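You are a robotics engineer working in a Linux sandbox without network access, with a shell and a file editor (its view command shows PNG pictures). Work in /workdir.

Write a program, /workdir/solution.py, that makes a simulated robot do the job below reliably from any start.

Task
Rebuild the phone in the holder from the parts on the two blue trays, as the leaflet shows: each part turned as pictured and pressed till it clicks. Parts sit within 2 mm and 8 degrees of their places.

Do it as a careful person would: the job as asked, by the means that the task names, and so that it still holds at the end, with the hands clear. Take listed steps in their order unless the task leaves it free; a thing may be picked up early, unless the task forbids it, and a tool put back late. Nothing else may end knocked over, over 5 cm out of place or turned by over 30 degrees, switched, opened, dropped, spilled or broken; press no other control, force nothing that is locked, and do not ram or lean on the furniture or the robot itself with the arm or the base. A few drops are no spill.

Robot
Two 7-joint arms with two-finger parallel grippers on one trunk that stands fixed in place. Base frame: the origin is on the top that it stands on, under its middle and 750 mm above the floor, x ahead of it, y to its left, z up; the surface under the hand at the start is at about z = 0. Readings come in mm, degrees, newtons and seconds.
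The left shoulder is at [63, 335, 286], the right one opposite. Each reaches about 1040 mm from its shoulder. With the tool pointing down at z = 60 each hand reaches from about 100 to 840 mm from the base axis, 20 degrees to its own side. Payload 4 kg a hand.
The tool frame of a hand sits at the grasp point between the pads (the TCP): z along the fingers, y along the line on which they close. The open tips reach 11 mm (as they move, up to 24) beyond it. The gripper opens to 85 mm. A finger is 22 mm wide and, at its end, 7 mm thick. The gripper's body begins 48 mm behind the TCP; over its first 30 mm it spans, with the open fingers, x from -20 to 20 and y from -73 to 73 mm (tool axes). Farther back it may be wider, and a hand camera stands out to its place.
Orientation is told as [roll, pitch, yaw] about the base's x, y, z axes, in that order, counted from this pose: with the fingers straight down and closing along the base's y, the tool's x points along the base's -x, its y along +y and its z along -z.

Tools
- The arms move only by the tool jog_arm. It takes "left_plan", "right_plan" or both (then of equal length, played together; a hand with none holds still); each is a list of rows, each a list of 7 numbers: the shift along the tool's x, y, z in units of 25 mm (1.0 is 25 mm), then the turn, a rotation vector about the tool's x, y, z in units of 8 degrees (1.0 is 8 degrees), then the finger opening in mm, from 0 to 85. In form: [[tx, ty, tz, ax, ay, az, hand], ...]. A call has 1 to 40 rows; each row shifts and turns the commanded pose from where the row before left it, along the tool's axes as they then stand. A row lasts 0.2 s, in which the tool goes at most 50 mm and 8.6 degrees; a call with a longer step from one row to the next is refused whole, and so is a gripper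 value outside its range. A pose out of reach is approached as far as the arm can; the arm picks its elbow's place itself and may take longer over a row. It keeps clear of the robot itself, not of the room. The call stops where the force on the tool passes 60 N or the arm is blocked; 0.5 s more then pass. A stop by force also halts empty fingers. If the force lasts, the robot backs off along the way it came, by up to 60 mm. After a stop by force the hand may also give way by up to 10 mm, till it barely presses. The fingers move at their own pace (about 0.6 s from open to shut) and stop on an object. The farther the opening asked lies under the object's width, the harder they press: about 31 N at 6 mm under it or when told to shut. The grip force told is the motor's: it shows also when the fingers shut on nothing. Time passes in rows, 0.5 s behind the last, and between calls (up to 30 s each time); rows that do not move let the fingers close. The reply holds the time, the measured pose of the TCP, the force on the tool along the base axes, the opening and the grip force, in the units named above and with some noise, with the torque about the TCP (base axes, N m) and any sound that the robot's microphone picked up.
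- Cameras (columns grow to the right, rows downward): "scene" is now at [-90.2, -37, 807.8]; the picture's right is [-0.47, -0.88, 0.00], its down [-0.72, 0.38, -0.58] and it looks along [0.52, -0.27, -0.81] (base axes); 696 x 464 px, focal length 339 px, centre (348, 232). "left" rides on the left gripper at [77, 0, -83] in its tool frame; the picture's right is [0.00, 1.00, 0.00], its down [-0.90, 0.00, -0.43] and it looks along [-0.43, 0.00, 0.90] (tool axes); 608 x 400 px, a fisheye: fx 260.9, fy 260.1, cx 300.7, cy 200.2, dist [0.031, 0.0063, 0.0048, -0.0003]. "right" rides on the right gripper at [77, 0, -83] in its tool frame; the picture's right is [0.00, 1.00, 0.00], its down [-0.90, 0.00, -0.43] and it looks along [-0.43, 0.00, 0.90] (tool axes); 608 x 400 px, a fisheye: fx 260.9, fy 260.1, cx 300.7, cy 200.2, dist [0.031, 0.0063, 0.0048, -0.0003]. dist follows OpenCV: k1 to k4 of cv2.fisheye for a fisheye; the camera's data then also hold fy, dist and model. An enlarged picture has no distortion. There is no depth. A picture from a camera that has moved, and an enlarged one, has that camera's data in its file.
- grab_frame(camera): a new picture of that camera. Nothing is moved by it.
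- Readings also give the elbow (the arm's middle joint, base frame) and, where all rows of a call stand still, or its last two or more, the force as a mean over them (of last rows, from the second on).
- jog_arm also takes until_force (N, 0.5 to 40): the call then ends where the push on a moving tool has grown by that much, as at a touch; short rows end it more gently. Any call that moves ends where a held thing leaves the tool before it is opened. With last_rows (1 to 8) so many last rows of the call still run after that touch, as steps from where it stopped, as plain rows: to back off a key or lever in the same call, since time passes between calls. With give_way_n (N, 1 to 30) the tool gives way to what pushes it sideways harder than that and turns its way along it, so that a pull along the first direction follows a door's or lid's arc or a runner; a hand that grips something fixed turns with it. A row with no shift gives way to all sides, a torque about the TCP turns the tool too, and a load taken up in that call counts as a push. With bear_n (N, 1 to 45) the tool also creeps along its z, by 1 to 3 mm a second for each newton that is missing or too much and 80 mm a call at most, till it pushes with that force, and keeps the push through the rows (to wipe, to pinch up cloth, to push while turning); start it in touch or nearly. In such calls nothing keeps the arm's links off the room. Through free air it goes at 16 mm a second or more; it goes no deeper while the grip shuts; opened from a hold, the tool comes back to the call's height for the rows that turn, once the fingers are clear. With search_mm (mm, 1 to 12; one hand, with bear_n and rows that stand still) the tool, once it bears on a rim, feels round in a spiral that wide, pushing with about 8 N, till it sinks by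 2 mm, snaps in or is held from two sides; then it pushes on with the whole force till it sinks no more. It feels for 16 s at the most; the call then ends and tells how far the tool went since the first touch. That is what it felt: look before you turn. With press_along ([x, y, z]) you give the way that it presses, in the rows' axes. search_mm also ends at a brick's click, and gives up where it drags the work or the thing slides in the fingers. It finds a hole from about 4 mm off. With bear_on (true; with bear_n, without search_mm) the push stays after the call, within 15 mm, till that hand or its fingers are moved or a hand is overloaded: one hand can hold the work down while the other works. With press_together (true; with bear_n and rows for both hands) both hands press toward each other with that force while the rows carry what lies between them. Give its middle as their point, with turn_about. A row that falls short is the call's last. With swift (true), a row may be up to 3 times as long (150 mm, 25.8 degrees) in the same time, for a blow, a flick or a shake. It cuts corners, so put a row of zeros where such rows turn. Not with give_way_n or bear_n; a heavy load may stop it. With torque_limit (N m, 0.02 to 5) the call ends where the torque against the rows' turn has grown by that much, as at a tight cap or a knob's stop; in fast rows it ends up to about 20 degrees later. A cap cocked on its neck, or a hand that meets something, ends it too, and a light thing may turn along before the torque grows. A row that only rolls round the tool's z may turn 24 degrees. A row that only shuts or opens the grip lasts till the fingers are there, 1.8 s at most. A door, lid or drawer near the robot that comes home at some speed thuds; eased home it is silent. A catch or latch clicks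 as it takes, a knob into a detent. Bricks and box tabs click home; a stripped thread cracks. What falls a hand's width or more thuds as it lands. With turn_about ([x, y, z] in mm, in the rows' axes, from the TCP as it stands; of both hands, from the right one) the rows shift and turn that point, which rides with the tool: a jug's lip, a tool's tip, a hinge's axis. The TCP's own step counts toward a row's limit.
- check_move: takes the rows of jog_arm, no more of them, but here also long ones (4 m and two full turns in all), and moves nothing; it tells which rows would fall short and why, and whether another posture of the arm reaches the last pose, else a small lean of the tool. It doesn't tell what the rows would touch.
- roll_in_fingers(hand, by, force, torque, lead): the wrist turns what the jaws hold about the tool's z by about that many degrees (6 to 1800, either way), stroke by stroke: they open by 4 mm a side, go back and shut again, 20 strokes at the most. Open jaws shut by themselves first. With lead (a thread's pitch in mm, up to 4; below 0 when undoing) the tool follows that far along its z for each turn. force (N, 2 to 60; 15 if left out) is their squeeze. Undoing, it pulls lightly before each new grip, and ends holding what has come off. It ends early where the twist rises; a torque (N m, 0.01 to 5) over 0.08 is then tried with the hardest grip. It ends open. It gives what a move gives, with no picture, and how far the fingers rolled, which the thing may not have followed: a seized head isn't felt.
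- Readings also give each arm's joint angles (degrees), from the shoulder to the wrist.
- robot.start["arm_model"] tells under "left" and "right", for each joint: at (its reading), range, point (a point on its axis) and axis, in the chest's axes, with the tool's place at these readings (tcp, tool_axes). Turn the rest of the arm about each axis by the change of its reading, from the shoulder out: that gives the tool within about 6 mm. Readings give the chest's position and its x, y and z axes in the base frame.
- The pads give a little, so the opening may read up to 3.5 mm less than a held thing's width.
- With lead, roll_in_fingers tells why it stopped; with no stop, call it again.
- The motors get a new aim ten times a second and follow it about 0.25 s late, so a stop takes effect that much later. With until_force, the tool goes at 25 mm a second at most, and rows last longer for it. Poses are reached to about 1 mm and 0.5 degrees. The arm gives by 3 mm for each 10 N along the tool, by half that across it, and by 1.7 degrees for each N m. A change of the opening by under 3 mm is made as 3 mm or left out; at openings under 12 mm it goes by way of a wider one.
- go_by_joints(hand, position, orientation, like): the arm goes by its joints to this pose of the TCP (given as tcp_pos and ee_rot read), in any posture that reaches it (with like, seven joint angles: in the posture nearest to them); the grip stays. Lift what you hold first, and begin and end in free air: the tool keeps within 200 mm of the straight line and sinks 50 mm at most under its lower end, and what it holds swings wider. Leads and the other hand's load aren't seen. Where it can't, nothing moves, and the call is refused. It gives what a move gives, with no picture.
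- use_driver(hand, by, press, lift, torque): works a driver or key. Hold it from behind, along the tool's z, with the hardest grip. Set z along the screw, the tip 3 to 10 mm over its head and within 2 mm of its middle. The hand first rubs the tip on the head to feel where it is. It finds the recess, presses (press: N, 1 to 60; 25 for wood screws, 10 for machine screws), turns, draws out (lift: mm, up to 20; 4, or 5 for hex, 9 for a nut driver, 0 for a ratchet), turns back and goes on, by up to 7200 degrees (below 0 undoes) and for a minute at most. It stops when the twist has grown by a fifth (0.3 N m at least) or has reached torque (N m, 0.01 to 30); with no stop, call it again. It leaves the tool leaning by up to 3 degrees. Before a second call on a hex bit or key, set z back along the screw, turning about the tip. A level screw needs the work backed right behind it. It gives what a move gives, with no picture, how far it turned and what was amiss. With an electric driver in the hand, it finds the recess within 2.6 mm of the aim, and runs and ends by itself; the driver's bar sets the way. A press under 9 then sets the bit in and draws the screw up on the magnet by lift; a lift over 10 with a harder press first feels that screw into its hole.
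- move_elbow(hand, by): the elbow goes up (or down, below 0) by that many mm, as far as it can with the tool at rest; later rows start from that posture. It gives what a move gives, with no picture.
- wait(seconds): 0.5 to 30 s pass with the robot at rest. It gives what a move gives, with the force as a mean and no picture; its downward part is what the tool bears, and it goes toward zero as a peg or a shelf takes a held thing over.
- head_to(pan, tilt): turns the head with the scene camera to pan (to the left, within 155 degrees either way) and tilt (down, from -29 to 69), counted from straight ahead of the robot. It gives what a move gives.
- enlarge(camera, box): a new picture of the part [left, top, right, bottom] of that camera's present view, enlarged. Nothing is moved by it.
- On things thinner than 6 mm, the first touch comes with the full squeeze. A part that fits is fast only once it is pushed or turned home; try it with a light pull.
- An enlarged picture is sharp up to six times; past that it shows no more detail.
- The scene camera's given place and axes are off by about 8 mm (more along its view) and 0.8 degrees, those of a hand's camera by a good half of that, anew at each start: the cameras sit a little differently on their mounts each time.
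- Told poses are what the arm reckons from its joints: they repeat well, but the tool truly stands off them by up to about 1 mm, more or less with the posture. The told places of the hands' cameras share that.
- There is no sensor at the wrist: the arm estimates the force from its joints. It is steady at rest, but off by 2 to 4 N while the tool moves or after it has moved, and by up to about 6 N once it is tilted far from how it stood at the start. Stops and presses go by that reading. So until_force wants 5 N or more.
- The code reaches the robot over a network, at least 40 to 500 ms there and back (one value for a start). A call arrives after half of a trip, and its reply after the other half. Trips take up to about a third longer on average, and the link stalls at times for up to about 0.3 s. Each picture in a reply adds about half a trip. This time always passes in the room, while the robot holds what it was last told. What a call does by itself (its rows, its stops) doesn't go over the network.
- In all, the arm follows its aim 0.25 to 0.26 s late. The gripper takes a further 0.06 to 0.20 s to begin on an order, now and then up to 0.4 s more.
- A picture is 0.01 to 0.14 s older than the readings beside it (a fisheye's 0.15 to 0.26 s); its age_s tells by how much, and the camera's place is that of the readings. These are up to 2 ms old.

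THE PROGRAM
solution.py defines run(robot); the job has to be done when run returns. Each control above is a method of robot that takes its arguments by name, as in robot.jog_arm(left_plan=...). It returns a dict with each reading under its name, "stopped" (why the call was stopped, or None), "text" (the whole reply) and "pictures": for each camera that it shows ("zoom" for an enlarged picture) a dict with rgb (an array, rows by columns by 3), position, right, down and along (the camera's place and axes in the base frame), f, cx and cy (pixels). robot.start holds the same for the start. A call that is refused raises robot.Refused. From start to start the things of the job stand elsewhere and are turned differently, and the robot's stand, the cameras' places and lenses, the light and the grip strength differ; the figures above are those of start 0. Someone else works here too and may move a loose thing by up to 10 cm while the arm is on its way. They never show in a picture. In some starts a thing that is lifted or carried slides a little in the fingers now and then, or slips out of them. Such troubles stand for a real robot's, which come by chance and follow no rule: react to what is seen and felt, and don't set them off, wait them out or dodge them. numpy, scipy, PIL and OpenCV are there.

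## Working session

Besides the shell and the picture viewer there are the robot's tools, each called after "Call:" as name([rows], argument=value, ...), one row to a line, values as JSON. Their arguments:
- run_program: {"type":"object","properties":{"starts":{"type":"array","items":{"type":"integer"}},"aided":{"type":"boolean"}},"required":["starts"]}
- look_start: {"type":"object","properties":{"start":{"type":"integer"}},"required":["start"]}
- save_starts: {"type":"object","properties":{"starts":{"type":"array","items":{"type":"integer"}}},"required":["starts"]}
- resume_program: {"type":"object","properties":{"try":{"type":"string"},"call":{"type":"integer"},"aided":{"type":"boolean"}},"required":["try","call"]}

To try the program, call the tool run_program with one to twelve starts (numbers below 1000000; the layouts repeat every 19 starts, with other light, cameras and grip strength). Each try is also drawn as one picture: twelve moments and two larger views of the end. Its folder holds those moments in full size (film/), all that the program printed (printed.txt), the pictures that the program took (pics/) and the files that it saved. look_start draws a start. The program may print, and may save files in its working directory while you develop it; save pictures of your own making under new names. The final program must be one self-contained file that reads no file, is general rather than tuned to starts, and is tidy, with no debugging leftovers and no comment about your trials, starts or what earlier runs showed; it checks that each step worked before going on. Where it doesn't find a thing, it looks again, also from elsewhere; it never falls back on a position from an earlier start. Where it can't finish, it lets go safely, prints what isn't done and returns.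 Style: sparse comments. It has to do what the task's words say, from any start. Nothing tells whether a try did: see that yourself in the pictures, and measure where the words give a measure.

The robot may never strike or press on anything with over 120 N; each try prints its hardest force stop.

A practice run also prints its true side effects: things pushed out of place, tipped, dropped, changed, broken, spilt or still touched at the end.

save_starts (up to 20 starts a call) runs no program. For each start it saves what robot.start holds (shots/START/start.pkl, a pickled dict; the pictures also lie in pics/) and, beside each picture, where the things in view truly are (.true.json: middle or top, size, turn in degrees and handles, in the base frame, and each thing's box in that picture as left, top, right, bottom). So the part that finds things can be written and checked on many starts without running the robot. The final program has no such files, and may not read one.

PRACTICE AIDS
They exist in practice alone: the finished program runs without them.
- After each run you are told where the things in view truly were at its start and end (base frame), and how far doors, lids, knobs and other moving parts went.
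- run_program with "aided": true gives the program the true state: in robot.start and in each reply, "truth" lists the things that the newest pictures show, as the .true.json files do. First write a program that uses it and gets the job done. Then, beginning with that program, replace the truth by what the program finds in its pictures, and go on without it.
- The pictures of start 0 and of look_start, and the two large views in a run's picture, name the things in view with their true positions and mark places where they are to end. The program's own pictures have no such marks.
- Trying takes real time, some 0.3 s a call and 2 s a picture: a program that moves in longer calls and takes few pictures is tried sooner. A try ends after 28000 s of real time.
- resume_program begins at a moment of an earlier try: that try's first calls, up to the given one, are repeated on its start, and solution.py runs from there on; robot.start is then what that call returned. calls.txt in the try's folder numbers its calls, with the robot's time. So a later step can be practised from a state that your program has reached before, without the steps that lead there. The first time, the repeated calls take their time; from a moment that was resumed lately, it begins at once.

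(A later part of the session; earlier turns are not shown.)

```bash
cd /workdir; cat src/c_vision.py src/d_arm.py
```

```text
# Seeing

class View:
    """A picture with its camera, corrected for the error of the camera's mount."""

    def __init__(self, picture, mount=np.zeros(6)):
        self.rgb = picture["rgb"]
        axes = square_up(np.array([picture["right"], picture["down"], picture["along"]]).T)
        self.told = pose(picture["position"], axes)
        self.camera = nudged(self.told, mount)
        self.focal = np.array([picture["f"], picture.get("fy", picture["f"])])
        self.centre = np.array([picture["cx"], picture["cy"]]) - 0.5
        self.dist = picture["dist"] if picture.get("model") == "fisheye" else None
        self.size = np.array(self.rgb.shape[1::-1])
        self.tone = cv2.GaussianBlur(np.sqrt(self.rgb.astype(np.float32) + 6), (0, 0), 0.9)

    def project(self, points, camera=None):
        p = apply(inverse(self.camera if camera is None else camera), points)
        if self.dist is None:
            return p[..., :2] / np.maximum(p[..., 2:], 1) * self.focal + self.centre
        radius = np.maximum(np.linalg.norm(p[..., :2], axis=-1, keepdims=True), 1e-9)
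        angle = np.arctan2(radius, p[..., 2:])
        bent = angle * (1 + sum(k * angle ** (2 * i + 2) for i, k in enumerate(self.dist)))
        return p[..., :2] / radius * bent * self.focal + self.centre

    def inside(self, pixels, margin=1):
        return ((pixels >= margin) & (pixels <= self.size - 1 - margin)).all(-1)

    def scale(self, point):
        return self.focal[0] / max(apply(inverse(self.camera), point)[2], 1)

    @staticmethod
    def sample(image, pixels):
        pixels = pixels.astype(np.float32)
        return cv2.remap(image, pixels[..., 0], pixels[..., 1], cv2.INTER_LINEAR, borderMode=cv2.BORDER_REPLICATE)

    def plan(self, image, middle, reach, cell):
        """The picture laid on the level plane through middle: columns along x, rows along y."""
        steps = np.arange(-int(reach / cell), int(reach / cell) + 1) * cell
        x, y = np.meshgrid(middle[0] + steps, middle[1] + steps)
        points = np.dstack([x, y, np.full_like(x, middle[2])])
        pixels = self.project(points)
        blur = 0.4 * cell * self.scale(middle)
        image = cv2.GaussianBlur(image, (0, 0), blur) if blur > 0.6 else image
        return self.sample(image, pixels), self.inside(pixels), points


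class Shape:
    """Points round the outlines of a thing's slabs."""

    def __init__(self, slabs, spacing=0.8):
        self.slabs = np.array(slabs, float)
        rows = []
        for index, (x, y, w, h, corner, low, high, fillet) in enumerate(self.slabs):
            core = np.array([w / 2 - corner, h / 2 - corner])
            for quarter, signs in enumerate(((1, 1), (-1, 1), (-1, -1), (1, -1))):
                normal = np.round([np.cos(quarter * np.pi / 2), np.sin(quarter * np.pi / 2)])
                half = core[1 - quarter % 2] - (0 if corner else 0.3)
                count = int(round(2 * half / spacing)) if half > 0.4 else 0
                for along in (np.arange(count) + 0.5) / max(count, 1) * 2 * half - half:
                    point = normal * [w / 2, h / 2] + along * normal[::-1]
                    rows.append([x + point[0], y + point[1], *normal, low, high, fillet, index])
                count = int(round(corner * np.pi / 2 / spacing))
                for angle in (quarter + (np.arange(count) + 0.5) / max(count, 1)) * np.pi / 2:
                    normal = np.array([np.cos(angle), np.sin(angle)])
                    point = core * signs + corner * normal
                    rows.append([x + point[0], y + point[1], *normal, low, high, fillet, index])
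        rows = np.array(rows)
        self.xy, self.normal, self.low, self.high, self.fillet = rows[:, :2], rows[:, 2:4], *rows[:, 4:7].T
        self.slab = rows[:, 7].astype(int)
        self.solids = self.slabs[self.slabs[:, 6] - self.slabs[:, 5] > 0.3]
        self.radius = np.linalg.norm(self.xy, axis=1).max()

    def silhouette(self, eye):
        """Far sides show their rounded upper edge, near sides their lower one."""
        outward = ((eye[:2] - self.xy) * self.normal).sum(1)
        upward = eye[2] - self.high
        length = np.hypot(outward, upward)
        far = outward < 0
        inset = np.where(far, self.fillet * (1 - upward / length), 0)
        z = np.where(far, self.high - self.fillet * (1 + outward / length), self.low)
        return np.c_[self.xy - inset[:, None] * self.normal, z]

    def hides(self, points, eye, grow=0.0, own=None):
        """Which points lie behind one of the solid slabs; own names the slab that each point is on."""
        hidden = np.zeros(len(points), bool)
        for index, (x, y, w, h, corner, low, high, fillet) in enumerate(self.slabs):
            if high - low > 0.3:
                half = np.array([w, h]) / 2 + grow - 0.2 * corner
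                ends = np.array([[*([x, y] - half), low], [*([x, y] + half), high + grow - 0.3 * fillet]])
                with np.errstate(divide="ignore", invalid="ignore"):
                    hits = (ends[:, None] - points) / (eye - points)
                behind = hits.min(0).max(1).clip(1e-3) < hits.max(0).min(1)
                hidden |= behind if own is None else behind & (own != index)
        return hidden


class Edges:
    """The brightness and colour steps across a shape's outlines in one view."""

    def __init__(self, view, shape, place, reach, screens=()):
        eye = view.camera[:3, 3]
        own_eye = apply(inverse(place), eye)
        points = shape.silhouette(own_eye)
        seen = ~shape.hides(points, own_eye, -0.05, shape.slab)
        for screen, screen_place, grow in screens:
            back = inverse(screen_place)
            seen &= ~screen.hides(apply(back @ place, points), apply(back, eye), grow)
        pixels = view.project(apply(place, points))
        seen &= view.inside(pixels, 4)
        self.view, self.points, self.pixels, self.slab = view, points[seen], pixels[seen], shape.slab[seen]
        self.scale = view.scale(place[:3, 3])
        self.count = int(seen.sum())
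        if not self.count:
            return
        tangent = np.c_[-shape.normal[seen, 1], shape.normal[seen, 0], np.zeros(self.count)]
        along = view.project(apply(place, self.points + 0.1 * tangent)) - self.pixels
        along /= np.linalg.norm(along, axis=1, keepdims=True)
        self.across = along[:, ::-1] * [1, -1]
        self.span = int(reach * self.scale) + 3
        steps = np.arange(-self.span - 1, self.span + 2)
        grid = self.pixels[:, None] + steps[:, None] * self.across[:, None]
        side = max(1.0, 0.2 * self.scale)
        profile = sum(view.sample(view.tone, grid + k * side * along[:, None]) for k in (-1, 0, 1)) / 3
        self.step = np.linalg.norm(profile[:, 2:] - profile[:, :-2], axis=2) / 2

    def shift(self, place, camera=None):
        """How far each point moves across its outline, in pixels."""
        return ((self.view.project(apply(place, self.points), camera) - self.pixels) * self.across).sum(1)

    def slope(self, place):
        here = self.shift(place)
        return np.array([self.shift(nudged(place, 0.01 * unit)) - here for unit in np.eye(6)]).T / 0.01

    def nearest(self, expected, window):
        """The best step near each expected offset, and how clear it is."""
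        step = self.step
        offsets = np.arange(1, step.shape[1] - 1) - self.span
        peak = (step[:, 1:-1] >= step[:, :-2]) & (step[:, 1:-1] > step[:, 2:])
        closeness = np.exp(-0.5 * ((offsets - expected[:, None]) / window) ** 2)
        best = np.argmax(peak * np.sqrt(step[:, 1:-1]) * closeness, axis=1)
        rows = np.arange(self.count)
        a, b, c = step[rows, best], step[rows, best + 1], step[rows, best + 2]
        found = offsets[best] + np.clip((a - c) / np.minimum(2 * (a - 2 * b + c), -1e-6), -0.5, 0.5)
        return found, peak[rows, best] * b ** 2 / (b ** 2 + FAINT ** 2)


@dataclass
class Sighting:
    place: np.ndarray
    share: float
    count: int


def vote(edge_sets, shape, place, reach, swing):
    """The shift and turn in the thing's own plane that puts most of its outline on steps."""
    cell = max(0.2, 1.2 / max(e.scale for e in edge_sets), reach / 12)
    shifts = np.arange(-int(reach / cell), int(reach / cell) + 1) * cell
    angle = np.degrees(cell / shape.radius)
    turns = np.arange(-int(swing / angle), int(swing / angle) + 1) * angle
    grid = np.stack(np.meshgrid(shifts, shifts, turns), -1).reshape(-1, 3)
    score = np.zeros(len(grid))
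    for e in edge_sets:
        some = slice(None, None, 1 + e.count // 300)
        strength = e.step[some] / (e.step[some] + 2 * FAINT)
        strength = cv2.GaussianBlur(strength, (0, 1), max(0.5, 0.4 * cell * e.scale))
        strength -= 0.7 * cv2.GaussianBlur(strength, (0, 1), max(3, 2 * cell * e.scale))
        index = np.rint(grid @ e.slope(place)[some][:, [0, 1, 5]].T).astype(int) + e.span
        score += strength[np.arange(len(strength)), index.clip(0, 2 * e.span)].sum(1) * some.step
    x, y, yaw = grid[np.argmax(score)]
    return nudged(place, [x, y, 0, 0, 0, yaw])


def fit(views, shape, guess, doubt, reach=0.0, swing=0.0, screens=()):
    """Refines a pose. doubt is the spread allowed round the guess along and about each of its axes."""
    def edges(at, width):
        return [e for e in (Edges(v, shape, at, width, screens) for v in views) if e.count]

    place = guess
    while reach > 0.4:
        sets = edges(place, 1.5 * reach + np.radians(swing) * shape.radius)
        if sets:
            place = vote(sets, shape, place, reach, swing)
        reach, swing = (reach / 4, swing / 3) if reach > 2 else (0, 0)
    for window in (0.5, 0.3, 0.2):
        sets = edges(place, 2 * window)
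        if not sets:
            return Sighting(place, 0.0, 0)
        for _ in range(4):
            matrix = np.diag(1 / np.square(doubt))
            pull = -matrix @ difference(guess, place)
            agreement = []
            for e in sets:
                width = max(window * e.scale, 5 * window)
                here = e.shift(place)
                found, clear = e.nearest(here, width)
                miss = found - here
                agreement.append(clear * np.clip(1 - (miss / (1.5 * width)) ** 2, 0, 1) ** 2)
                slope = e.slope(place)
                weight = agreement[-1] / (EDGE_NOISE * max(e.scale, 5)) ** 2
                matrix += slope.T * weight @ slope
                pull += slope.T @ (weight * miss)
            place = nudged(place, np.linalg.solve(matrix, pull))
    agreement = np.concatenate(agreement)
    return Sighting(place, float(agreement.mean()), len(agreement))


def candidates(view, shape, middle, reach, yaws, count=4):
    """Level poses within reach of middle where the picture's edges run as the shape's do."""
    cell = float(np.clip(shape.radius / 18, 0.8 / view.scale(middle), 2.0))
    top = float(np.median(shape.high))
    image, valid, points = view.plan(view.tone, middle + [0, 0, top], reach + shape.radius + 4 * cell, cell)
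    gx, gy = (cv2.Sobel(image, cv2.CV_32F, *order, scale=1 / 8) for order in ((1, 0), (0, 1)))
    xx, yy, xy = (gx * gx).sum(2), (gy * gy).sum(2), (gx * gy).sum(2)
    power = xx + yy
    valid = cv2.erode(valid.astype(np.uint8), np.ones((5, 5)))
    field = np.dstack([xx - yy, 2 * xy]) * (valid / (power + cv2.blur(power, (7, 7)) + FAINT ** 2))[..., None]
    field = cv2.GaussianBlur(field.astype(np.float32), (0, 0), 0.6)
    half = int(shape.radius / cell) + 3
    eye = view.camera[:3, 3] - middle
    best = np.full(np.array(field.shape[:2]) - 2 * half, -1.0)
    best_yaw = np.zeros_like(best)
    for yaw in yaws:
        axes = turn([0, 0, yaw])
        outline = shape.silhouette(eye @ axes) @ axes.T
        flat = outline[:, :2] - (outline[:, 2:] - top) * eye[:2] / (eye[2] - top)
        column, row = (np.rint(flat / cell).astype(int) + half).clip(0, 2 * half).T
        normal = shape.normal @ axes[:2, :2].T
        template = np.zeros((2 * half + 1, 2 * half + 1, 2), np.float32)
        template[row, column] = np.c_[normal[:, 0] ** 2 - normal[:, 1] ** 2, 2 * normal[:, 0] * normal[:, 1]]
        score = cv2.matchTemplate(field, template, cv2.TM_CCORR) / np.count_nonzero(template.any(2))
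        best_yaw[score > best] = yaw
        best = np.maximum(best, score)
    found = []
    for _ in range(count):
        row, column = np.unravel_index(np.argmax(best), best.shape)
        x, y, _ = points[row + half, column + half]
        found.append((float(best[row, column]), pose((x, y, middle[2]), yaw=best_yaw[row, column])))
        cv2.circle(best, (int(column), int(row)), half // 2, -1, -1)
    return found


# Moving

DOWN = np.diag([-1.0, 1.0, -1.0])
PAD = 11.0


class Trouble(Exception):
    pass


def tip_length(opening):
    """The fingertips swing on an arc, so their reach beyond the TCP changes with the opening."""
    return np.sqrt(57.5 ** 2 - (opening / 2 - 5.5) ** 2) - 33.1


def between(a, b, step, swing):
    """Poses along the straight way from a to b."""
    shift, spin = b[:3, 3] - a[:3, 3], difference(a, b)[3:]
    count = max(1, int(np.ceil(max(np.linalg.norm(shift) / step, np.linalg.norm(spin) / swing))))
    return [pose(a[:3, 3] + t * shift, a[:3, :3] @ turn(t * spin)) for t in np.arange(1, count + 1) / count]


class Chain:
    """An arm's kinematics, from the robot's own model."""

    def __init__(self, start, side):
        model = start["arm_model"][side]
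        chest = pose(start["chest position"], square_up(np.array(start["chest axes"]).T))
        self.at = np.array(model["at"])
        self.limits = np.array(model["range"]).T
        self.points = apply(chest, model["point"])
        self.axes = np.array(model["axis"]) @ chest[:3, :3].T
        self.axes /= np.linalg.norm(self.axes, axis=1, keepdims=True)
        self.tool = chest @ pose(model["tcp"], square_up(np.array(model["tool_axes"]).T))
        self.shoulder = self.points[1]

    def forward(self, joints):
        carried, points, axes = np.eye(4), [], []
        for point, axis, change in zip(self.points, self.axes, joints - self.at):
            points.append(apply(carried, point))
            axes.append(carried[:3, :3] @ axis)
            spin = turn(axis * change)
            carried = carried @ pose(point - spin @ point, spin)
        return carried @ self.tool, np.array(points), np.array(axes)

    def follow(self, joints, target, free=np.ones(7), rounds=3):
        """The nearest joint angles for the target, or None."""
        for _ in range(rounds + 1):
            tool, points, axes = self.forward(joints)
            spin = cv2.Rodrigues(target[:3, :3] @ tool[:3, :3].T)[0].ravel()
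            miss = np.r_[(target[:3, 3] - tool[:3, 3]) / 300, spin]
            if np.abs(miss).max() < 2e-3:
                return joints
            jacobian = np.c_[np.cross(axes, tool[:3, 3] - points) / 300, axes].T * free
            step = np.degrees(jacobian.T @ np.linalg.solve(jacobian @ jacobian.T + 1e-5 * np.eye(6), miss))
            joints = joints + step * min(1, 30 / np.abs(step).max())
        return None

    def posture(self, target):
        """Joint angles with the elbow straight up, or None."""
        wrist = apply(target, [0, 0, -300]) - self.shoulder
        elbow = self.points[3] - self.shoulder
        bearing = np.degrees(np.arctan2(wrist[1], wrist[0]) - np.arctan2(elbow[1], elbow[0]))
        joints = np.array([self.at[0] + wrapped(bearing) * self.axes[0, 2], 35, 0, 100, 0, 45, 0])
        joints[6] = difference(self.forward(joints)[0], target)[5]
        joints = self.follow(joints, target, np.array([1, 1, 0, 1, 1, 1, 1]), 20)
        return None if joints is None else wrapped(joints)

    def slack(self, joints):
        return float(np.minimum(joints - self.limits[0], self.limits[1] - joints).min())


class Arm:
    def __init__(self, robot, side):
        self.robot, self.side = robot, side
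        self.chain = Chain(robot.start, side)
        self.reply = robot.start
        self.opening = 85.0
        self.aim = self.tcp
        self.lag = np.zeros(3)
        self.mount = np.zeros(6)
        self.whole = View(robot.grab_frame(camera=side)["pictures"][side])
        self.told_mount = inverse(self.tcp) @ self.whole.told

    def reading(self, name):
        return np.array(self.reply[f"{self.side}_{name}"], float)

    @property
    def tcp(self):
        axes = Rotation.from_euler("xyz", self.reading("ee_rot"), degrees=True).as_matrix()
        return pose(self.reading("tcp_pos"), axes @ DOWN)

    @property
    def camera(self):
        return nudged(self.tcp @ self.told_mount, self.mount)

    @property
    def width(self):
        return float(self.reading("gripper_width"))

    def play(self, poses, **options):
        """Runs through the poses, one a row, and tells why it stopped, if it did."""
        for first in range(0, len(poses), 40):
            path = [self.aim] + poses[first:first + 40]
            rows = [[*map(float, difference(a, b) / np.repeat([25, 8], 3)), float(self.opening)]
                    for a, b in zip(path, path[1:])]
            self.reply = self.robot.jog_arm(**{f"{self.side}_plan": rows}, **options)
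            self.aim = path[-1]
            if self.reply["stopped"]:
                return self.reply["stopped"]
        return None

    def go(self, *targets, step=45, swing=8):
        poses = [self.aim]
        for target in targets:
            poses += between(poses[-1], pose(self.lag) @ target, step, swing)
        stopped = self.play(poses[1:] + poses[-1:])
        if stopped:
            self.aim, self.lag = self.tcp, np.zeros(3)
            raise Trouble(f"the {self.side} arm was stopped: {stopped}")
        self.lag += 0.15 * np.clip(self.aim[:3, 3] - self.tcp[:3, 3] - self.lag, -1.5, 1.5)

    def settle(self, target, leeway=(0.4, 0.4, 0.4), tries=12):
        """Each move ends a little off, so hop back until the readings are within leeway, in the tool's axes."""
        self.go(target)
        for attempt in range(tries):
            if (np.abs(difference(target, self.tcp)[:3]) <= np.array(leeway) * (1 + attempt / tries)).all():
                return
            self.go(raised(target, 2.5), target)

    def swing_to(self, target, joints):
        turned = Rotation.from_matrix(target[:3, :3] @ DOWN).as_euler("xyz", degrees=True)
        self.reply = self.robot.go_by_joints(hand=self.side, position=target[:3, 3].tolist(),
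                                             orientation=turned.tolist(), like=joints.tolist())
        self.aim, self.lag = self.tcp, np.zeros(3)

    def grip(self, opening):
        self.opening = float(np.clip(opening, 0, 85))
        self.play([self.aim] * 2)

    def lower(self, depth, force, step=1.0):
        """Goes straight down until the push has grown by force; tells whether it did."""
        top = self.aim
        stopped = self.play(between(top, raised(top, -depth), step, 8), until_force=force)
        if stopped:
            self.aim = raised(top, self.tcp[2, 3] + self.lag[2] - top[2, 3])
        return bool(stopped)

    def look(self, point, reach):
        """An enlarged picture of all within reach of point."""
        whole, camera = self.whole, self.camera
        middle = whole.project(point, camera)
        half = np.clip(whole.focal[0] * np.arctan(reach / np.linalg.norm(point - camera[:3, 3])), 50, 195)
        middle = np.clip(middle, half, whole.size - half)
        box = np.rint(np.r_[middle - half, middle + half]).astype(int).tolist()
        return View(self.robot.enlarge(camera=self.side, box=box)["pictures"]["zoom"], self.mount)
```

```bash
cd /workdir; cat exp0.py exp.py; cat sh.py tl.py mb.py; ls runs
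```

```text
import pickle
np.set_printoptions(precision=2,suppress=True,linewidth=200)
LOG=[]
def say(a,tag):
    r=a.reply; extra=[l for l in r['text'].split('\n') if not l.startswith(('time','left','right','chest','head'))]
    print(f"{r['time']:.1f}",tag,a.tcp[:3,3],'aim-tcp',a.aim[:3,3]-a.tcp[:3,3],'F',a.reading('wrist_force'),'w',a.width,a.reading('gripper_force'),extra)
def look(a,X,reach,tag):
    v=a.look(X,reach); LOG.append((tag,v.rgb,v.told,v.focal,v.centre,a.tcp,a.width)); pickle.dump(LOG,open('log.pkl','wb')); return v
def run(robot):
    a=Arm(robot,'right'); a.mount=np.array([1.92,-2.65,-4.65,.12,-.12,.29]); a.opening=17
    a.aim=pose((-.47,.35,.67))@a.aim
    n='earpiece'; w=9; S=Shape(SLABS[n],.5); part=pose((351.8,158.9,13.2),yaw=-84); H=Shape(HOLDER+RIBS); phone=pose((298.5,-49.1,0),yaw=-90); seat=(6.5,53,FLOOR)
    hold=pose((351.8,158.9,5+9.35+24.39),a.aim[:3,:3])
    a.settle(hold,(.6,.6,.25)); a.grip(2); say(a,'shut')
    v=look(a,part[:3,3],S.radius+8,n+' shut'); s=fit([v],S,part,[3,3,.01,.01,.01,3],1,1); print('seen',difference(part,s.place),s.share)
    held=inverse(a.tcp)@s.place; hold=inverse(part)@hold
    goal=phone@pose(seat)
    a.go(raised(a.aim,25),raised(goal@inverse(held),20),raised(goal@inverse(held),6)); say(a,'over')
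    v=look(a,goal[:3,3],S.radius+22,n+' over'); s=fit([v],S,a.tcp@held,[1,1,.01,.01,.01,2],1,1); print('in hand',difference(a.tcp@held,s.place),s.share)
    held=inverse(a.tcp)@s.place
    f=fit([v],H,phone,[1,1,.01,.01,.01,.1],1,0,screens=[(S,s.place,1)]); print('phone',difference(phone,f.place),f.share,f.count)
    goal=f.place@pose(seat)
    a.go(raised(goal@inverse(held),3)); say(a,'near')
    a.lower(8,6); say(a,'touch'); print('part at',difference(goal,a.tcp@held))
    look(a,goal[:3,3],S.radius+22,n+' down')
    a.grip(w+4); say(a,'open')
    a.go(raised(a.aim,12)); a.grip(0)
    v=look(a,goal[:3,3],S.radius+22,n+' left')
    a.go(raised(goal@hold,7)); a.lower(12,6); say(a,'on top'); print('top',a.tcp[2,3]-tip_length(a.width))
    for k in range(11):
        a.play([raised(a.aim,-1.1)]+[raised(a.aim,-1.1)]*2); say(a,'push')
    a.opening=30; a.go(raised(a.aim,25)); say(a,'up')
    v=look(a,goal[:3,3],S.radius+22,n+' pressed'); s=fit([v],S,goal,[1,1,.01,.01,.01,2],1,1); print('lies',difference(goal,s.place),s.share)
import pickle,cv2,numpy as np,glob,sys
from mont import mont
L=pickle.load(open(glob.glob(f'runs/{sys.argv[1]}*')[0]+'/log.pkl','rb'))
sel=[l for l in L if len(sys.argv)<4 or any(k in l[0] for k in sys.argv[3:])]; c=int(sys.argv[2]); s=1400//c; ims=[]
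for l in sel:
    im=cv2.resize(np.ascontiguousarray(l[1][::-1,::-1,::-1]),(s,s),interpolation=cv2.INTER_AREA); im=(255*(im/255.)**.7).astype(np.uint8)
    cv2.putText(im,l[0],(4,14),0,.45,(0,255,255),1,cv2.LINE_AA); ims.append(im)
mont(ims,c,'tmp/a.png')
exec(open('mb.py').read()); exec(open('src/d_arm.py').read())
def views(run,mounts):
    out=[]
    for tag,rgb,told,focal,centre,tcp,width in pickle.load(open(glob.glob(f'runs/{run}*')[0]+'/log.pkl','rb')):
        v=View(dict(rgb=rgb,position=told[:3,3],right=told[:3,0],down=told[:3,1],along=told[:3,2],f=focal[0],cx=centre[0]+.5,cy=centre[1]+.5),mounts(tag)); v.tag,v.tcp,v.width=tag,tcp,width; out.append(v)
    return out
exec(open('tv.py').read())
import copy
def bundle(views,hands,slabs,place,mounts,windows=(1,.6,.4,.3,.2,.2),shift_sd=.25,mount_sd=(3,.4),slab_sd=(1,1,1.5,1.5,.7,1,1,.3),free=None,screens=(),shifts=None,pose_sd=(1,1,.01,.01,.01,1),tie=None):
    slabs=np.array(slabs,float); s0=slabs.copy(); mounts=np.array(mounts,float); m0=mounts.copy(); shifts=np.zeros((len(views),3)) if shifts is None else shifts.copy()
    ns=slabs.size; N=ns+12+3*len(views)+6; p0=place.copy()
    sd=np.tile(slab_sd,(len(slabs),1)).astype(float)
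    if free is not None: sd=sd*np.where(free,1,1e-3)
    flat=slabs[:,5]==slabs[:,6]; round_=(slabs[:,2]==slabs[:,3])&(slabs[:,4]==slabs[:,2]/2)
    sd[slabs[:,4]==0,4]=1e-3; sd[slabs[:,7]==0,7]=1e-3
    for w in windows:
        S=Shape(slabs,.5); H=np.zeros((N,N)); b=np.zeros(N); stat=np.zeros((len(slabs),3))
        for i,(v,h) in enumerate(zip(views,hands)):
            v.camera=pose(shifts[i])@nudged(v.told,mounts[h])
            e=Edges(v,S,place,2*w,screens)
            if not e.count: continue
            eye=apply(inverse(place),v.camera[:3,3]); P=S.silhouette(eye)
            idx=np.array([np.argmin(np.abs(P-p).sum(1)+100*(S.slab!=k)) for p,k in zip(e.points,e.slab)])
            width=max(w*e.scale,5*w); f,cl=e.nearest(np.zeros(e.count),width)
            ag=cl*np.clip(1-(f/(1.5*width))**2,0,1)**2; wt=ag/(.25*max(e.scale,5))**2
            J=np.zeros((e.count,N)); n=S.normal[idx]; ax,ay=abs(n.T)
            def sh(**d):
                T=copy.copy(S)
                for k,val in d.items(): setattr(T,k,getattr(S,k)+val)
                return ((v.project(apply(place,T.silhouette(eye)[idx]))-e.pixels)*e.across).sum(1)/.01
            out=sh(xy=.01*S.normal)
            cols=[out*n[:,0],out*n[:,1],out*ax/2,out*ay/2,out*(1-ax-ay),sh(low=.01),sh(high=.01),sh(fillet=.01)]
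            for k,c in enumerate(cols): J[np.arange(e.count),e.slab*8+k]=c
            for k in range(6): J[:,ns+6*h+k]=e.shift(place,nudged(v.camera,.01*np.eye(6)[k]))/.01
            for k in range(3): J[:,ns+12+3*i+k]=e.shift(place,pose(.01*np.eye(3)[k])@v.camera)/.01
            J[:,-6:]=e.slope(place)
            H+=J.T*wt@J; b+=J.T@(wt*f)
            np.add.at(stat,e.slab,np.c_[np.ones(e.count),ag,ag*(f/e.scale)**2])
        pr=np.r_[sd.ravel(),np.tile(np.repeat(mount_sd,3),2),np.full(shifts.size,shift_sd),pose_sd]
        H+=np.diag(1/pr**2); b-=np.r_[(slabs-s0).ravel(),(mounts-m0).ravel(),shifts.ravel(),difference(p0,place)]/pr**2
        def con(terms,val=0):
            r=np.zeros(N)
            for (k,j),c in terms: r[k*8+j]+=c
            H[:]+=1e5*np.outer(r,r); b[:]-=1e5*r*(r[:ns]@slabs.ravel()-val)
        for k in range(len(slabs)):
            if flat[k]: con([((k,5),1),((k,6),-1)])
            if round_[k]: con([((k,2),1),((k,3),-1)]); con([((k,2),.5),((k,4),-1)])
        for t in tie or []: con(t)
        d=np.linalg.solve(H,b)
        slabs+=d[:ns].reshape(-1,8); mounts+=d[ns:ns+12].reshape(2,6); shifts+=d[ns+12:-6].reshape(-1,3); place=nudged(place,d[-6:])
        slabs[:,4]=np.clip(slabs[:,4],0,np.minimum(slabs[:,2],slabs[:,3])/2); slabs[:,7]=slabs[:,7].clip(0)
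        slabs[s0[:,4]==0,4]=0
    for i,(v,h) in enumerate(zip(views,hands)): v.camera=pose(shifts[i])@nudged(v.told,mounts[h])
    for s,t in zip(slabs,stat): print(s,'n',int(t[0]),'share %.2f rms %.3f'%(t[1]/max(t[0],1),np.sqrt(t[2]/max(t[1],1e-6))))
    return slabs,place,mounts,shifts
def over(v,S,place,k=1.15,screens=()):
    e=Edges(v,S,place,.4,screens); im=cv2.resize(v.rgb[:,:,::-1],None,fx=k,fy=k,interpolation=cv2.INTER_CUBIC); im=(255*(im/255.)**.7).astype(np.uint8)
    if e.count:
        f,cl=e.nearest(np.zeros(e.count),max(.2*e.scale,1))
        for p,ok in zip((e.pixels+.5)*k-.5,cl*(abs(f)<max(.2*e.scale,1))): cv2.circle(im,tuple(np.rint(p*16).astype(int)),14,(0,255,0) if ok>.5 else (0,0,255),-1,cv2.LINE_AA,4)
    return np.ascontiguousarray(im[::-1,::-1])
002_start1
003_start11
004_start11
005_start11
006_start11
007_start11
008_start11
009_start11
010_start11
011_start11
012_start11
013_start11
014_start11
015_start11
016_start11
```

```bash
cd /workdir; ls runs/005_start11/pics; cat tv.py mont.py; cat tmp/lay.py; cat shots/11/pics/000_scene.true.json | head -c 3000
```

```text
000_left.json
000_left.png
000_right.json
000_right.png
000_scene.json
000_scene.png
005_right.json
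005_right.png
006_zoom.json
006_zoom.png
008_right.json
008_right.png
009_zoom.json
009_zoom.png
011_right.json
011_right.png
012_zoom.json
012_zoom.png
015_right.json
015_right.png
016_zoom.json
016_zoom.png
018_right.json
018_right.png
019_zoom.json
019_zoom.png
022_right.json
022_right.png
023_zoom.json
023_zoom.png
025_right.json
025_right.png
026_zoom.json
026_zoom.png
028_right.json
028_right.png
029_zoom.json
029_zoom.png
032_right.json
032_right.png
033_zoom.json
033_zoom.png
035_right.json
035_right.png
036_zoom.json
036_zoom.png
038_right.json
038_right.png
039_zoom.json
039_zoom.png
042_right.json
042_right.png
043_zoom.json
043_zoom.png
import pickle,glob,sys
src=''.join(open(f).read() for f in ('src/a_geom.py','src/b_model.py','src/c_vision.py'))
exec(src)
from mont import mont
np.set_printoptions(precision=2,suppress=True,linewidth=200)
def load(run): return pickle.load(open(glob.glob(f'runs/{run}_start*')[0]+'/log.pkl','rb'))
def draw(view,shape,place,screens=(),crop=None,im=None,out=400):
    e=Edges(view,shape,place,.4,screens)
    c=view.project(apply(place,[0,0,2])); r=crop or shape.radius*view.scale(place[:3,3])*1.15+10
    k=out/2/r; M=np.array([[k,0,out/2-k*c[0]],[0,k,out/2-k*c[1]]])
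    im=cv2.warpAffine(view.rgb[:,:,::-1],M,(out,out),flags=cv2.INTER_CUBIC)
    im=(255*(im/255.)**.7).astype(np.uint8)
    if e.count:
        f,cl=e.nearest(np.zeros(e.count),max(.2*e.scale,1))
        for p,ok in zip(e.pixels@M[:,:2].T+M[:,2],cl*(abs(f)<max(.2*e.scale,1))): cv2.circle(im,tuple(np.rint(p*16).astype(int)),14,(0,255,0) if ok>.5 else (0,0,255),-1,cv2.LINE_AA,4)
    return np.ascontiguousarray(im[::-1,::-1])
import sys,cv2,numpy as np
def mont(ims,cols,out,scale=1):
    ims=[cv2.imread(i) if isinstance(i,str) else i for i in ims]
    ims=[cv2.cvtColor(i,cv2.COLOR_GRAY2BGR) if i.ndim==2 else i for i in ims]
    H=max(i.shape[0] for i in ims);W=max(i.shape[1] for i in ims)
    rows=(len(ims)+cols-1)//cols
    M=np.zeros((rows*H,cols*W,3),np.uint8)
    for k,i in enumerate(ims): M[k//cols*H:k//cols*H+i.shape[0],k%cols*W:k%cols*W+i.shape[1]]=i
    if scale!=1: M=cv2.resize(M,None,fx=scale,fy=scale,interpolation=cv2.INTER_AREA if scale<1 else cv2.INTER_CUBIC)
    cv2.imwrite(out,M)
if __name__=='__main__':
    a=sys.argv; rot=a[3]=='r'
    ims=[cv2.imread(f) for f in a[4:]]
    if rot: ims=[i[::-1,::-1] for i in ims]
    mont(ims,int(a[2]),a[1])
exec(open('tv.py').read())
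import json
for k in range(19):
    T={}
    for c in ('scene','left','right'):
        for t in json.load(open(f'shots/{k}/pics/000_{c}.true.json'))['things']: T[t['name']]=t
    st=pickle.load(open(f'shots/{k}/start.pkl','rb'))
    def f(n): return (T[n]['centre'][:2],T[n]['yaw']) if n in T else None
    print(k,'small',f('charging board'),'main',f('main board'),'bcov',f('board cover'),'back',f('teal back cover'),'nut',f('thumb nut'),'leaf',f('phone leaflet'),len(T),st['left_tcp_pos'],st['right_tcp_pos'])
{"time_s": 0.0, "things": [{"name": "rear camera", "centre": [345.0, 220.0, 16.0], "size": [24.0, 13.0, 6.0], "yaw": -84.0, "tilt": 0, "foot_top_z": [13.0, 19.0], "box": [200, 212, 211, 220]}, {"name": "earpiece", "centre": [352.0, 158.0, 15.0], "size": [12.0, 9.0, 5.0], "yaw": -84.0, "tilt": 0, "foot_top_z": [13.0, 18.0]}, {"name": "front camera", "centre": [358.0, 98.0, 16.0], "size": [10.0, 10.0, 5.0], "yaw": -84.0, "tilt": 0, "foot_top_z": [13.0, 18.0]}, {"name": "main board", "centre": [287.0, -196.0, 15.0], "size": [52.0, 32.0, 4.0], "yaw": -93.0, "tilt": 0, "foot_top_z": [13.0, 17.0], "box": [352, 180, 373, 195]}, {"name": "shield can", "centre": [289.0, 214.0, 14.0], "size": [24.0, 15.0, 2.0], "yaw": -84.0, "tilt": 0, "foot_top_z": [13.0, 15.0], "box": [207, 230, 217, 238]}, {"name": "charging board", "centre": [294.0, 152.0, 16.0], "size": [30.0, 20.0, 5.0], "yaw": -84.0, "tilt": 0, "foot_top_z": [13.0, 18.0], "box": [229, 219, 242, 229]}, {"name": "loudspeaker", "centre": [302.0, 92.0, 16.0], "size": [18.0, 17.0, 5.0], "yaw": -84.0, "tilt": 0, "foot_top_z": [13.0, 18.0], "box": [253, 211, 261, 219]}, {"name": "sim reader", "centre": [234.0, 208.0, 15.0], "size": [12.0, 26.0, 3.0], "yaw": -84.0, "tilt": 0, "foot_top_z": [13.0, 16.0], "box": [215, 248, 222, 258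]}, {"name": "vibration motor", "centre": [240.0, 146.0, 15.0], "size": [11.0, 11.0, 4.0], "yaw": -84.0, "tilt": 0, "foot_top_z": [13.0, 17.0]}, {"name": "slim battery", "centre": [289.0, -273.0, 16.0], "size": [40.0, 50.0, 5.0], "yaw": -93.0, "tilt": 0, "foot_top_z": [13.0, 18.0], "box": [379, 169, 398, 188]}, {"name": "flex strip", "centre": [199.0, -268.0, 15.0], "size": [12.0, 67.0, 4.0], "yaw": -93.0, "tilt": 0, "foot_top_z": [13.0, 17.0], "box": [393, 196, 406, 219]}, {"name": "board cover", "centre": [203.0, -191.0, 15.0], "size": [51.0, 31.0, 5.0], "yaw": -93.0, "tilt": 0, "foot_top_z": [13.0, 18.0], "box": [361, 207, 383, 223]}, {"name": "port bracket", "centre": [247.0, 86.0, 15.0], "size": [30.0, 11.0, 5.0], "yaw": -84.0, "tilt": 0, "foot_top_z": [13.0, 18.0], "box": [258, 229, 271, 237]}, {"name": "teal back cover", "centre": [241.0, -352.0, 16.0], "size": [60.0, 128.0, 6.0], "yaw": -93.0, "tilt": 0, "foot_top_z": [13.0, 19.0], "box": [405, 163, 440, 208]}, {"name": "phone leaflet", "centre": [548.0, -155.0, 133.0], "size": [420.0, 193.0, 265.0], "yaw": -85.0, "tilt": 0, "foot_top_z": [0.0, 265.0], "box": [212, 1, 397, 171]}, {"name": "thumb nut", "centre": [386.0, 296.0, 14.0], "size": [28.0, 28.0, 15.0], "yaw": -90.0, "tilt": 0, "foot_top_z": [6.0, 21.0], "box": [167, 205, 180, 217]}]}
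```

View /workdir/shots/11/pics/000_scene.png

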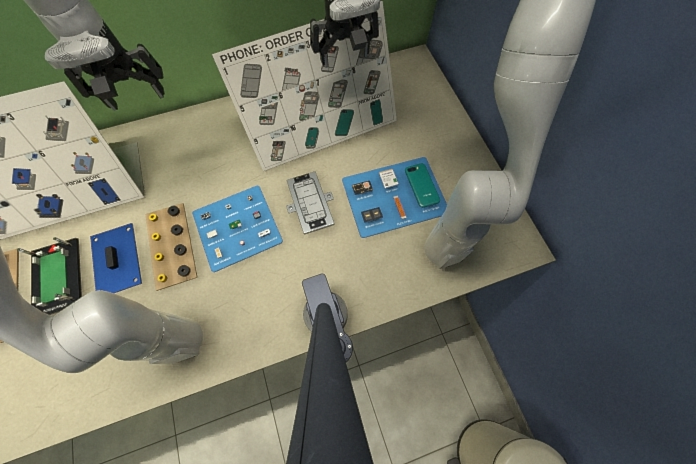

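```bash
cd /workdir; python mont.py tmp/a.png 4 n runs/005_start11/pics/*_zoom.png; python -c "
import cv2; a=cv2.imread('tmp/a.png'); print(a.shape); cv2.imwrite('tmp/a.png',cv2.resize(a,None,fx=.6,fy=.6,interpolation=cv2.INTER_AREA))"
```

```text
(1824, 2432, 3)
```

View /workdir/tmp/a.png

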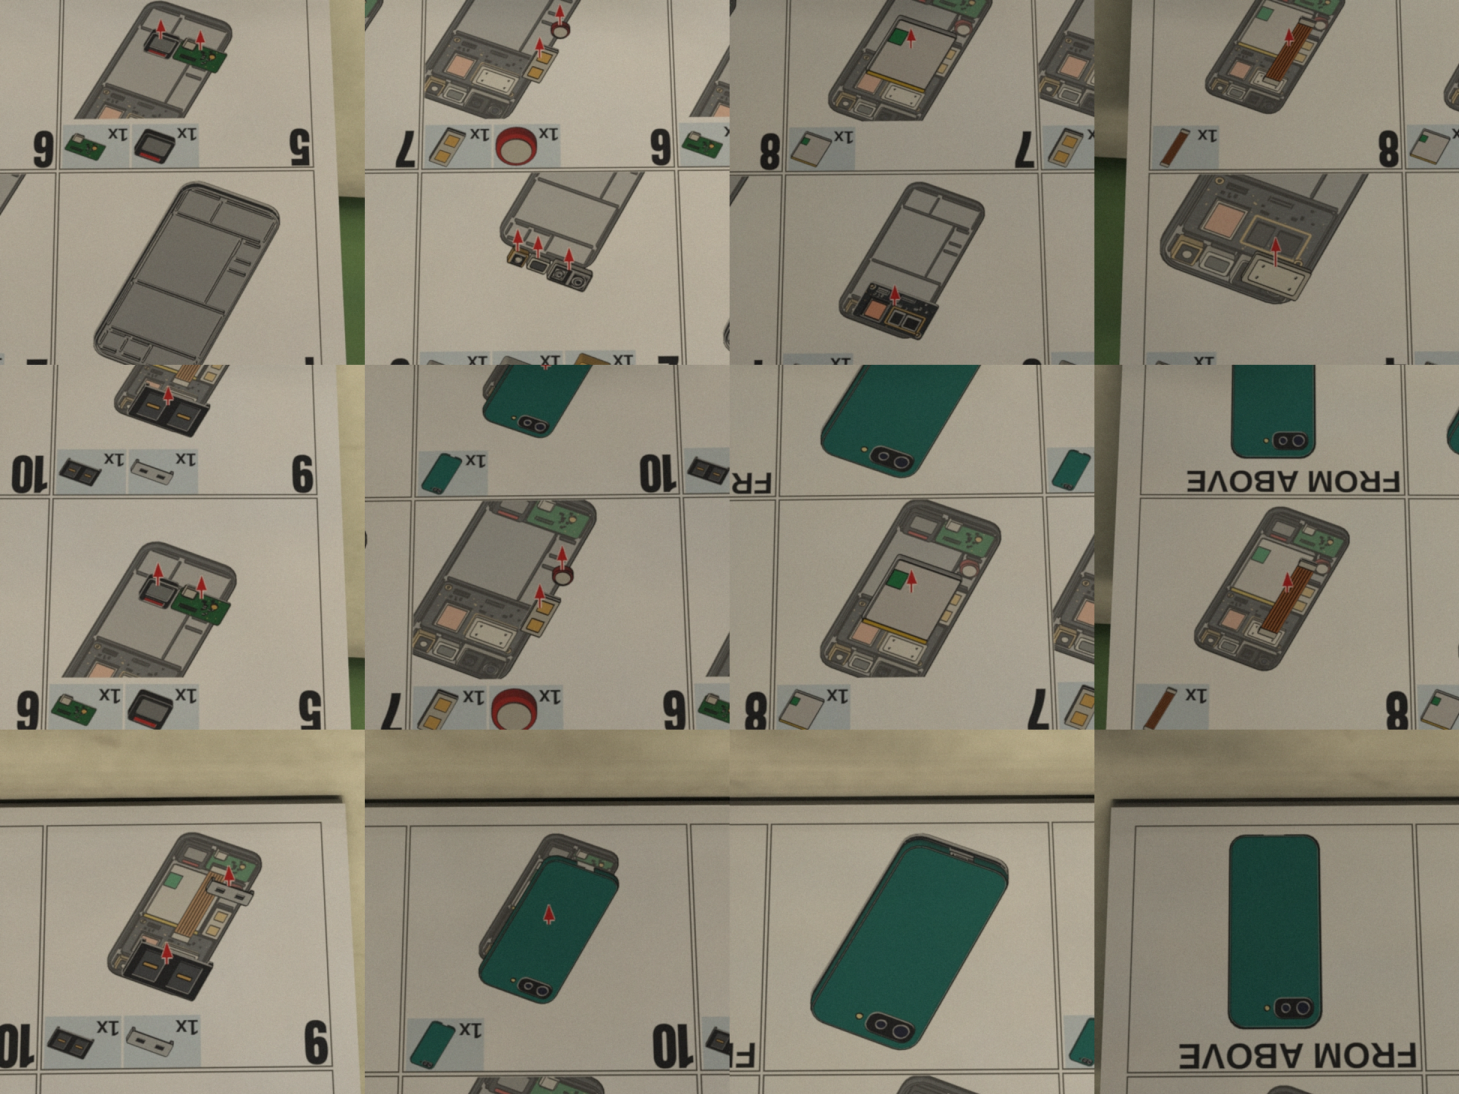

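```bash
cd /workdir; ls runs/016_start11 runs/016_start11/film; cat runs/005_start11/pics/033_zoom.json; python -c "
import cv2; a=cv2.imread('runs/005_start11/pics/033_zoom.png')[::-1,::-1]; a=a[140:460,160:440]; a=cv2.resize(a,None,fx=4,fy=4,interpolation=cv2.INTER_CUBIC); cv2.imwrite('tmp/a.png',a)"
```

```text
runs/016_start11:
calls.txt
film
film.png
log.pkl
pics
printed.txt
solution.py

runs/016_start11/film:
00_15s.png
01_20s.png
02_20s.png
03_26s.png
04_31s.png
05_31s.png
06_38s.png
07_38s.png
08_43s.png
09_48s.png
10_48s.png
11_51s.png
{"position": [280.3, -25.9, 194.1], "right": [-0.0831, 0.9965, 0.0056], "down": [0.6345, 0.0485, 0.7715], "along": [0.7685, 0.0676, -0.6363], "f": 1131.1, "cx": 316.4, "cy": 311.6, "age_s": 0.171}
```

View /workdir/tmp/a.png

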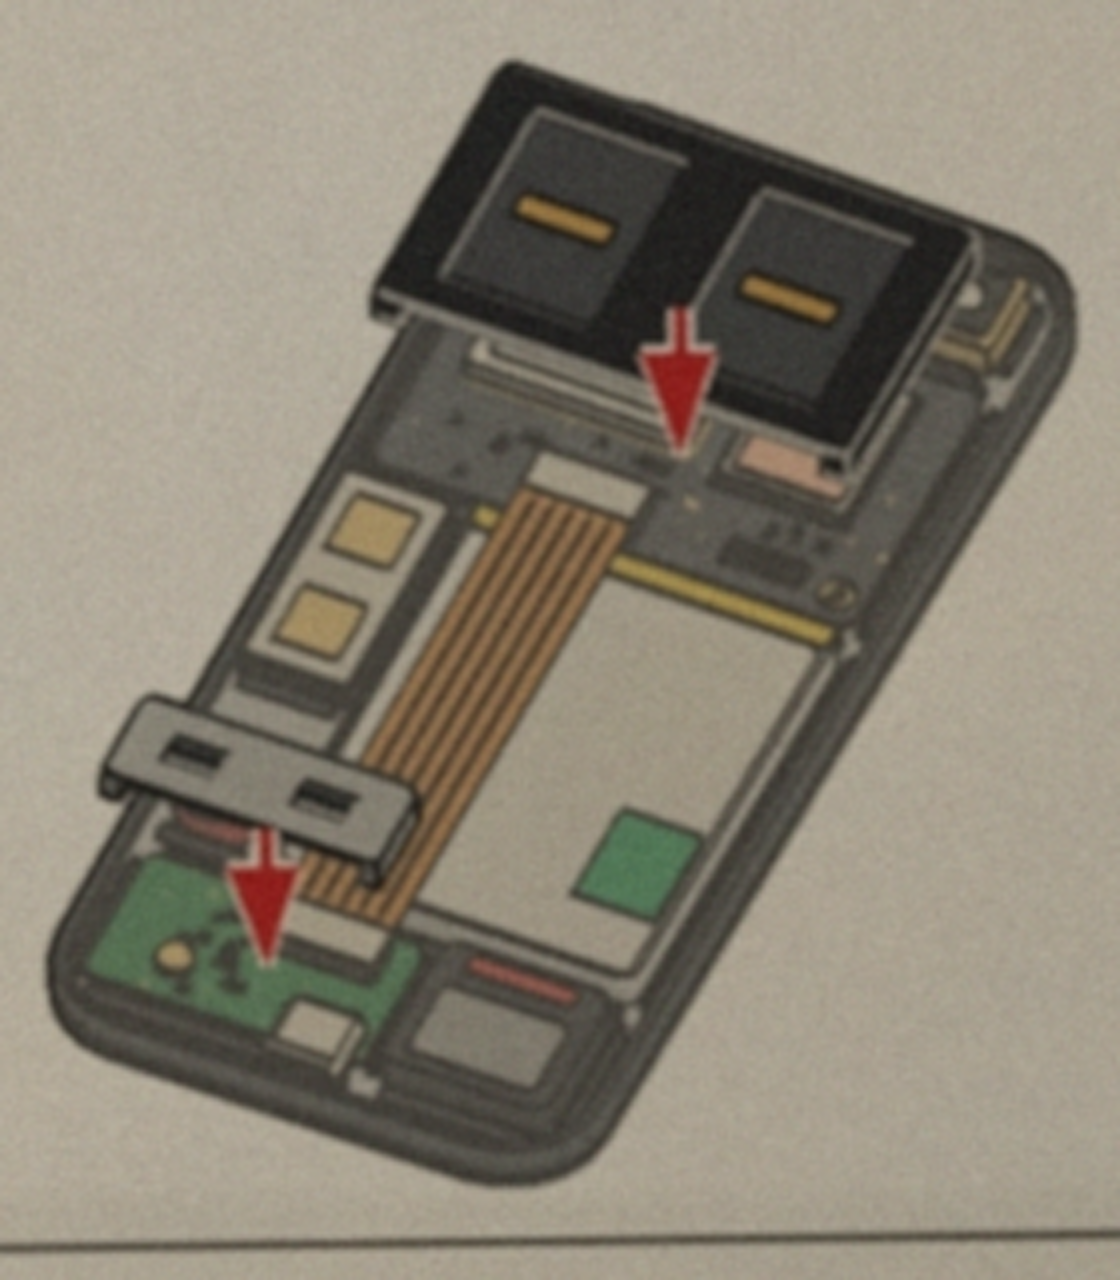

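```bash
cd /workdir; cat > tmp/leaf.py <<'E'
import numpy as np
from scipy.optimize import least_squares
P=[((-27.1,10.15,20.95),(350,475)),((-15.9,10.15,20.95),(443,505)),((-15.9,-15.15,20.95),(340,682)),((-27.1,-15.15,20.95),(248,650)),
((-21.5,3.8,21.1),(371,532)),((-21.5,-8.8,21.1),(320,621)),((20.6,-25.7,22.7),(638,864)),((16.15,-52,22.8),(488,1036)),((16.15,-43.8,22.75),(522,980)),
((-17.35,-53.5,20.7),(173,955)),((23,16,19.7),(836,593)),((-4,16.25,23.05),(587,483))]
L=[((-12,28.5,24.75),(564,218)),((12,28.5,24.75),(789,298)),((25.5,13,24.6),(843,452)),((-25.5,13,24.6),(374,287))]
def pr(p,X):
    X=np.array(X,float); H=np.r_[p[:8],1].reshape(3,3); q=H@[X[0],X[1],1]; q=q+ (X[2]-21)*np.array([p[10],-p[8],0]); return q[:2]/q[2]
def res(p):
    r=[pr(p,X)-u for X,u in P]+[pr(p,np.array(X)+[0,0,p[9]])-u for X,u in L]
    r+=[pr(p,[p[11]+s,p[12],24.65+p[9]])-u for s,u in ((-7,(195,751)),(7,(324,796)))]
    return np.r_[np.concatenate(r),p[10]/.05,(p[8]-6.5)/.5]
o=least_squares(res,[9,4,550,3,-7,600,0,0,6,20,0,-10,-47]); print(o.x.round(3),o.fun.round(1))
for u in ((266,967),(679,457)):
    print(least_squares(lambda x:pr(o.x,[*x,23])-u,[0,0]).x)
E
python tmp/leaf.py
```

```text
[ 9.19300e+00  4.12300e+00  5.54626e+02  3.12500e+00 -7.19000e+00
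  6.27435e+02 -0.00000e+00 -0.00000e+00  6.73100e+00  2.08550e+01
  3.20000e-02 -1.03920e+01 -4.83000e+01] [-3.1 -5.5  7.1 -0.1  5.1  3.3 -5.8 -0.2  1.1 -0.5 -0.1  0.3 -0.2  0.7
 -0.8  0.4 -0.7 -1.3  0.5 -0.8 -1.3  1.9 -1.5  1.8 -0.6  1.7 -3.1 -2.6
  3.1 -1.5  0.2  2.4  0.3  0.3 -0.3 -0.3  0.6  0.5]
[ -7.47075042 -53.03336257]
[ 2.93258478 23.24696228]
```

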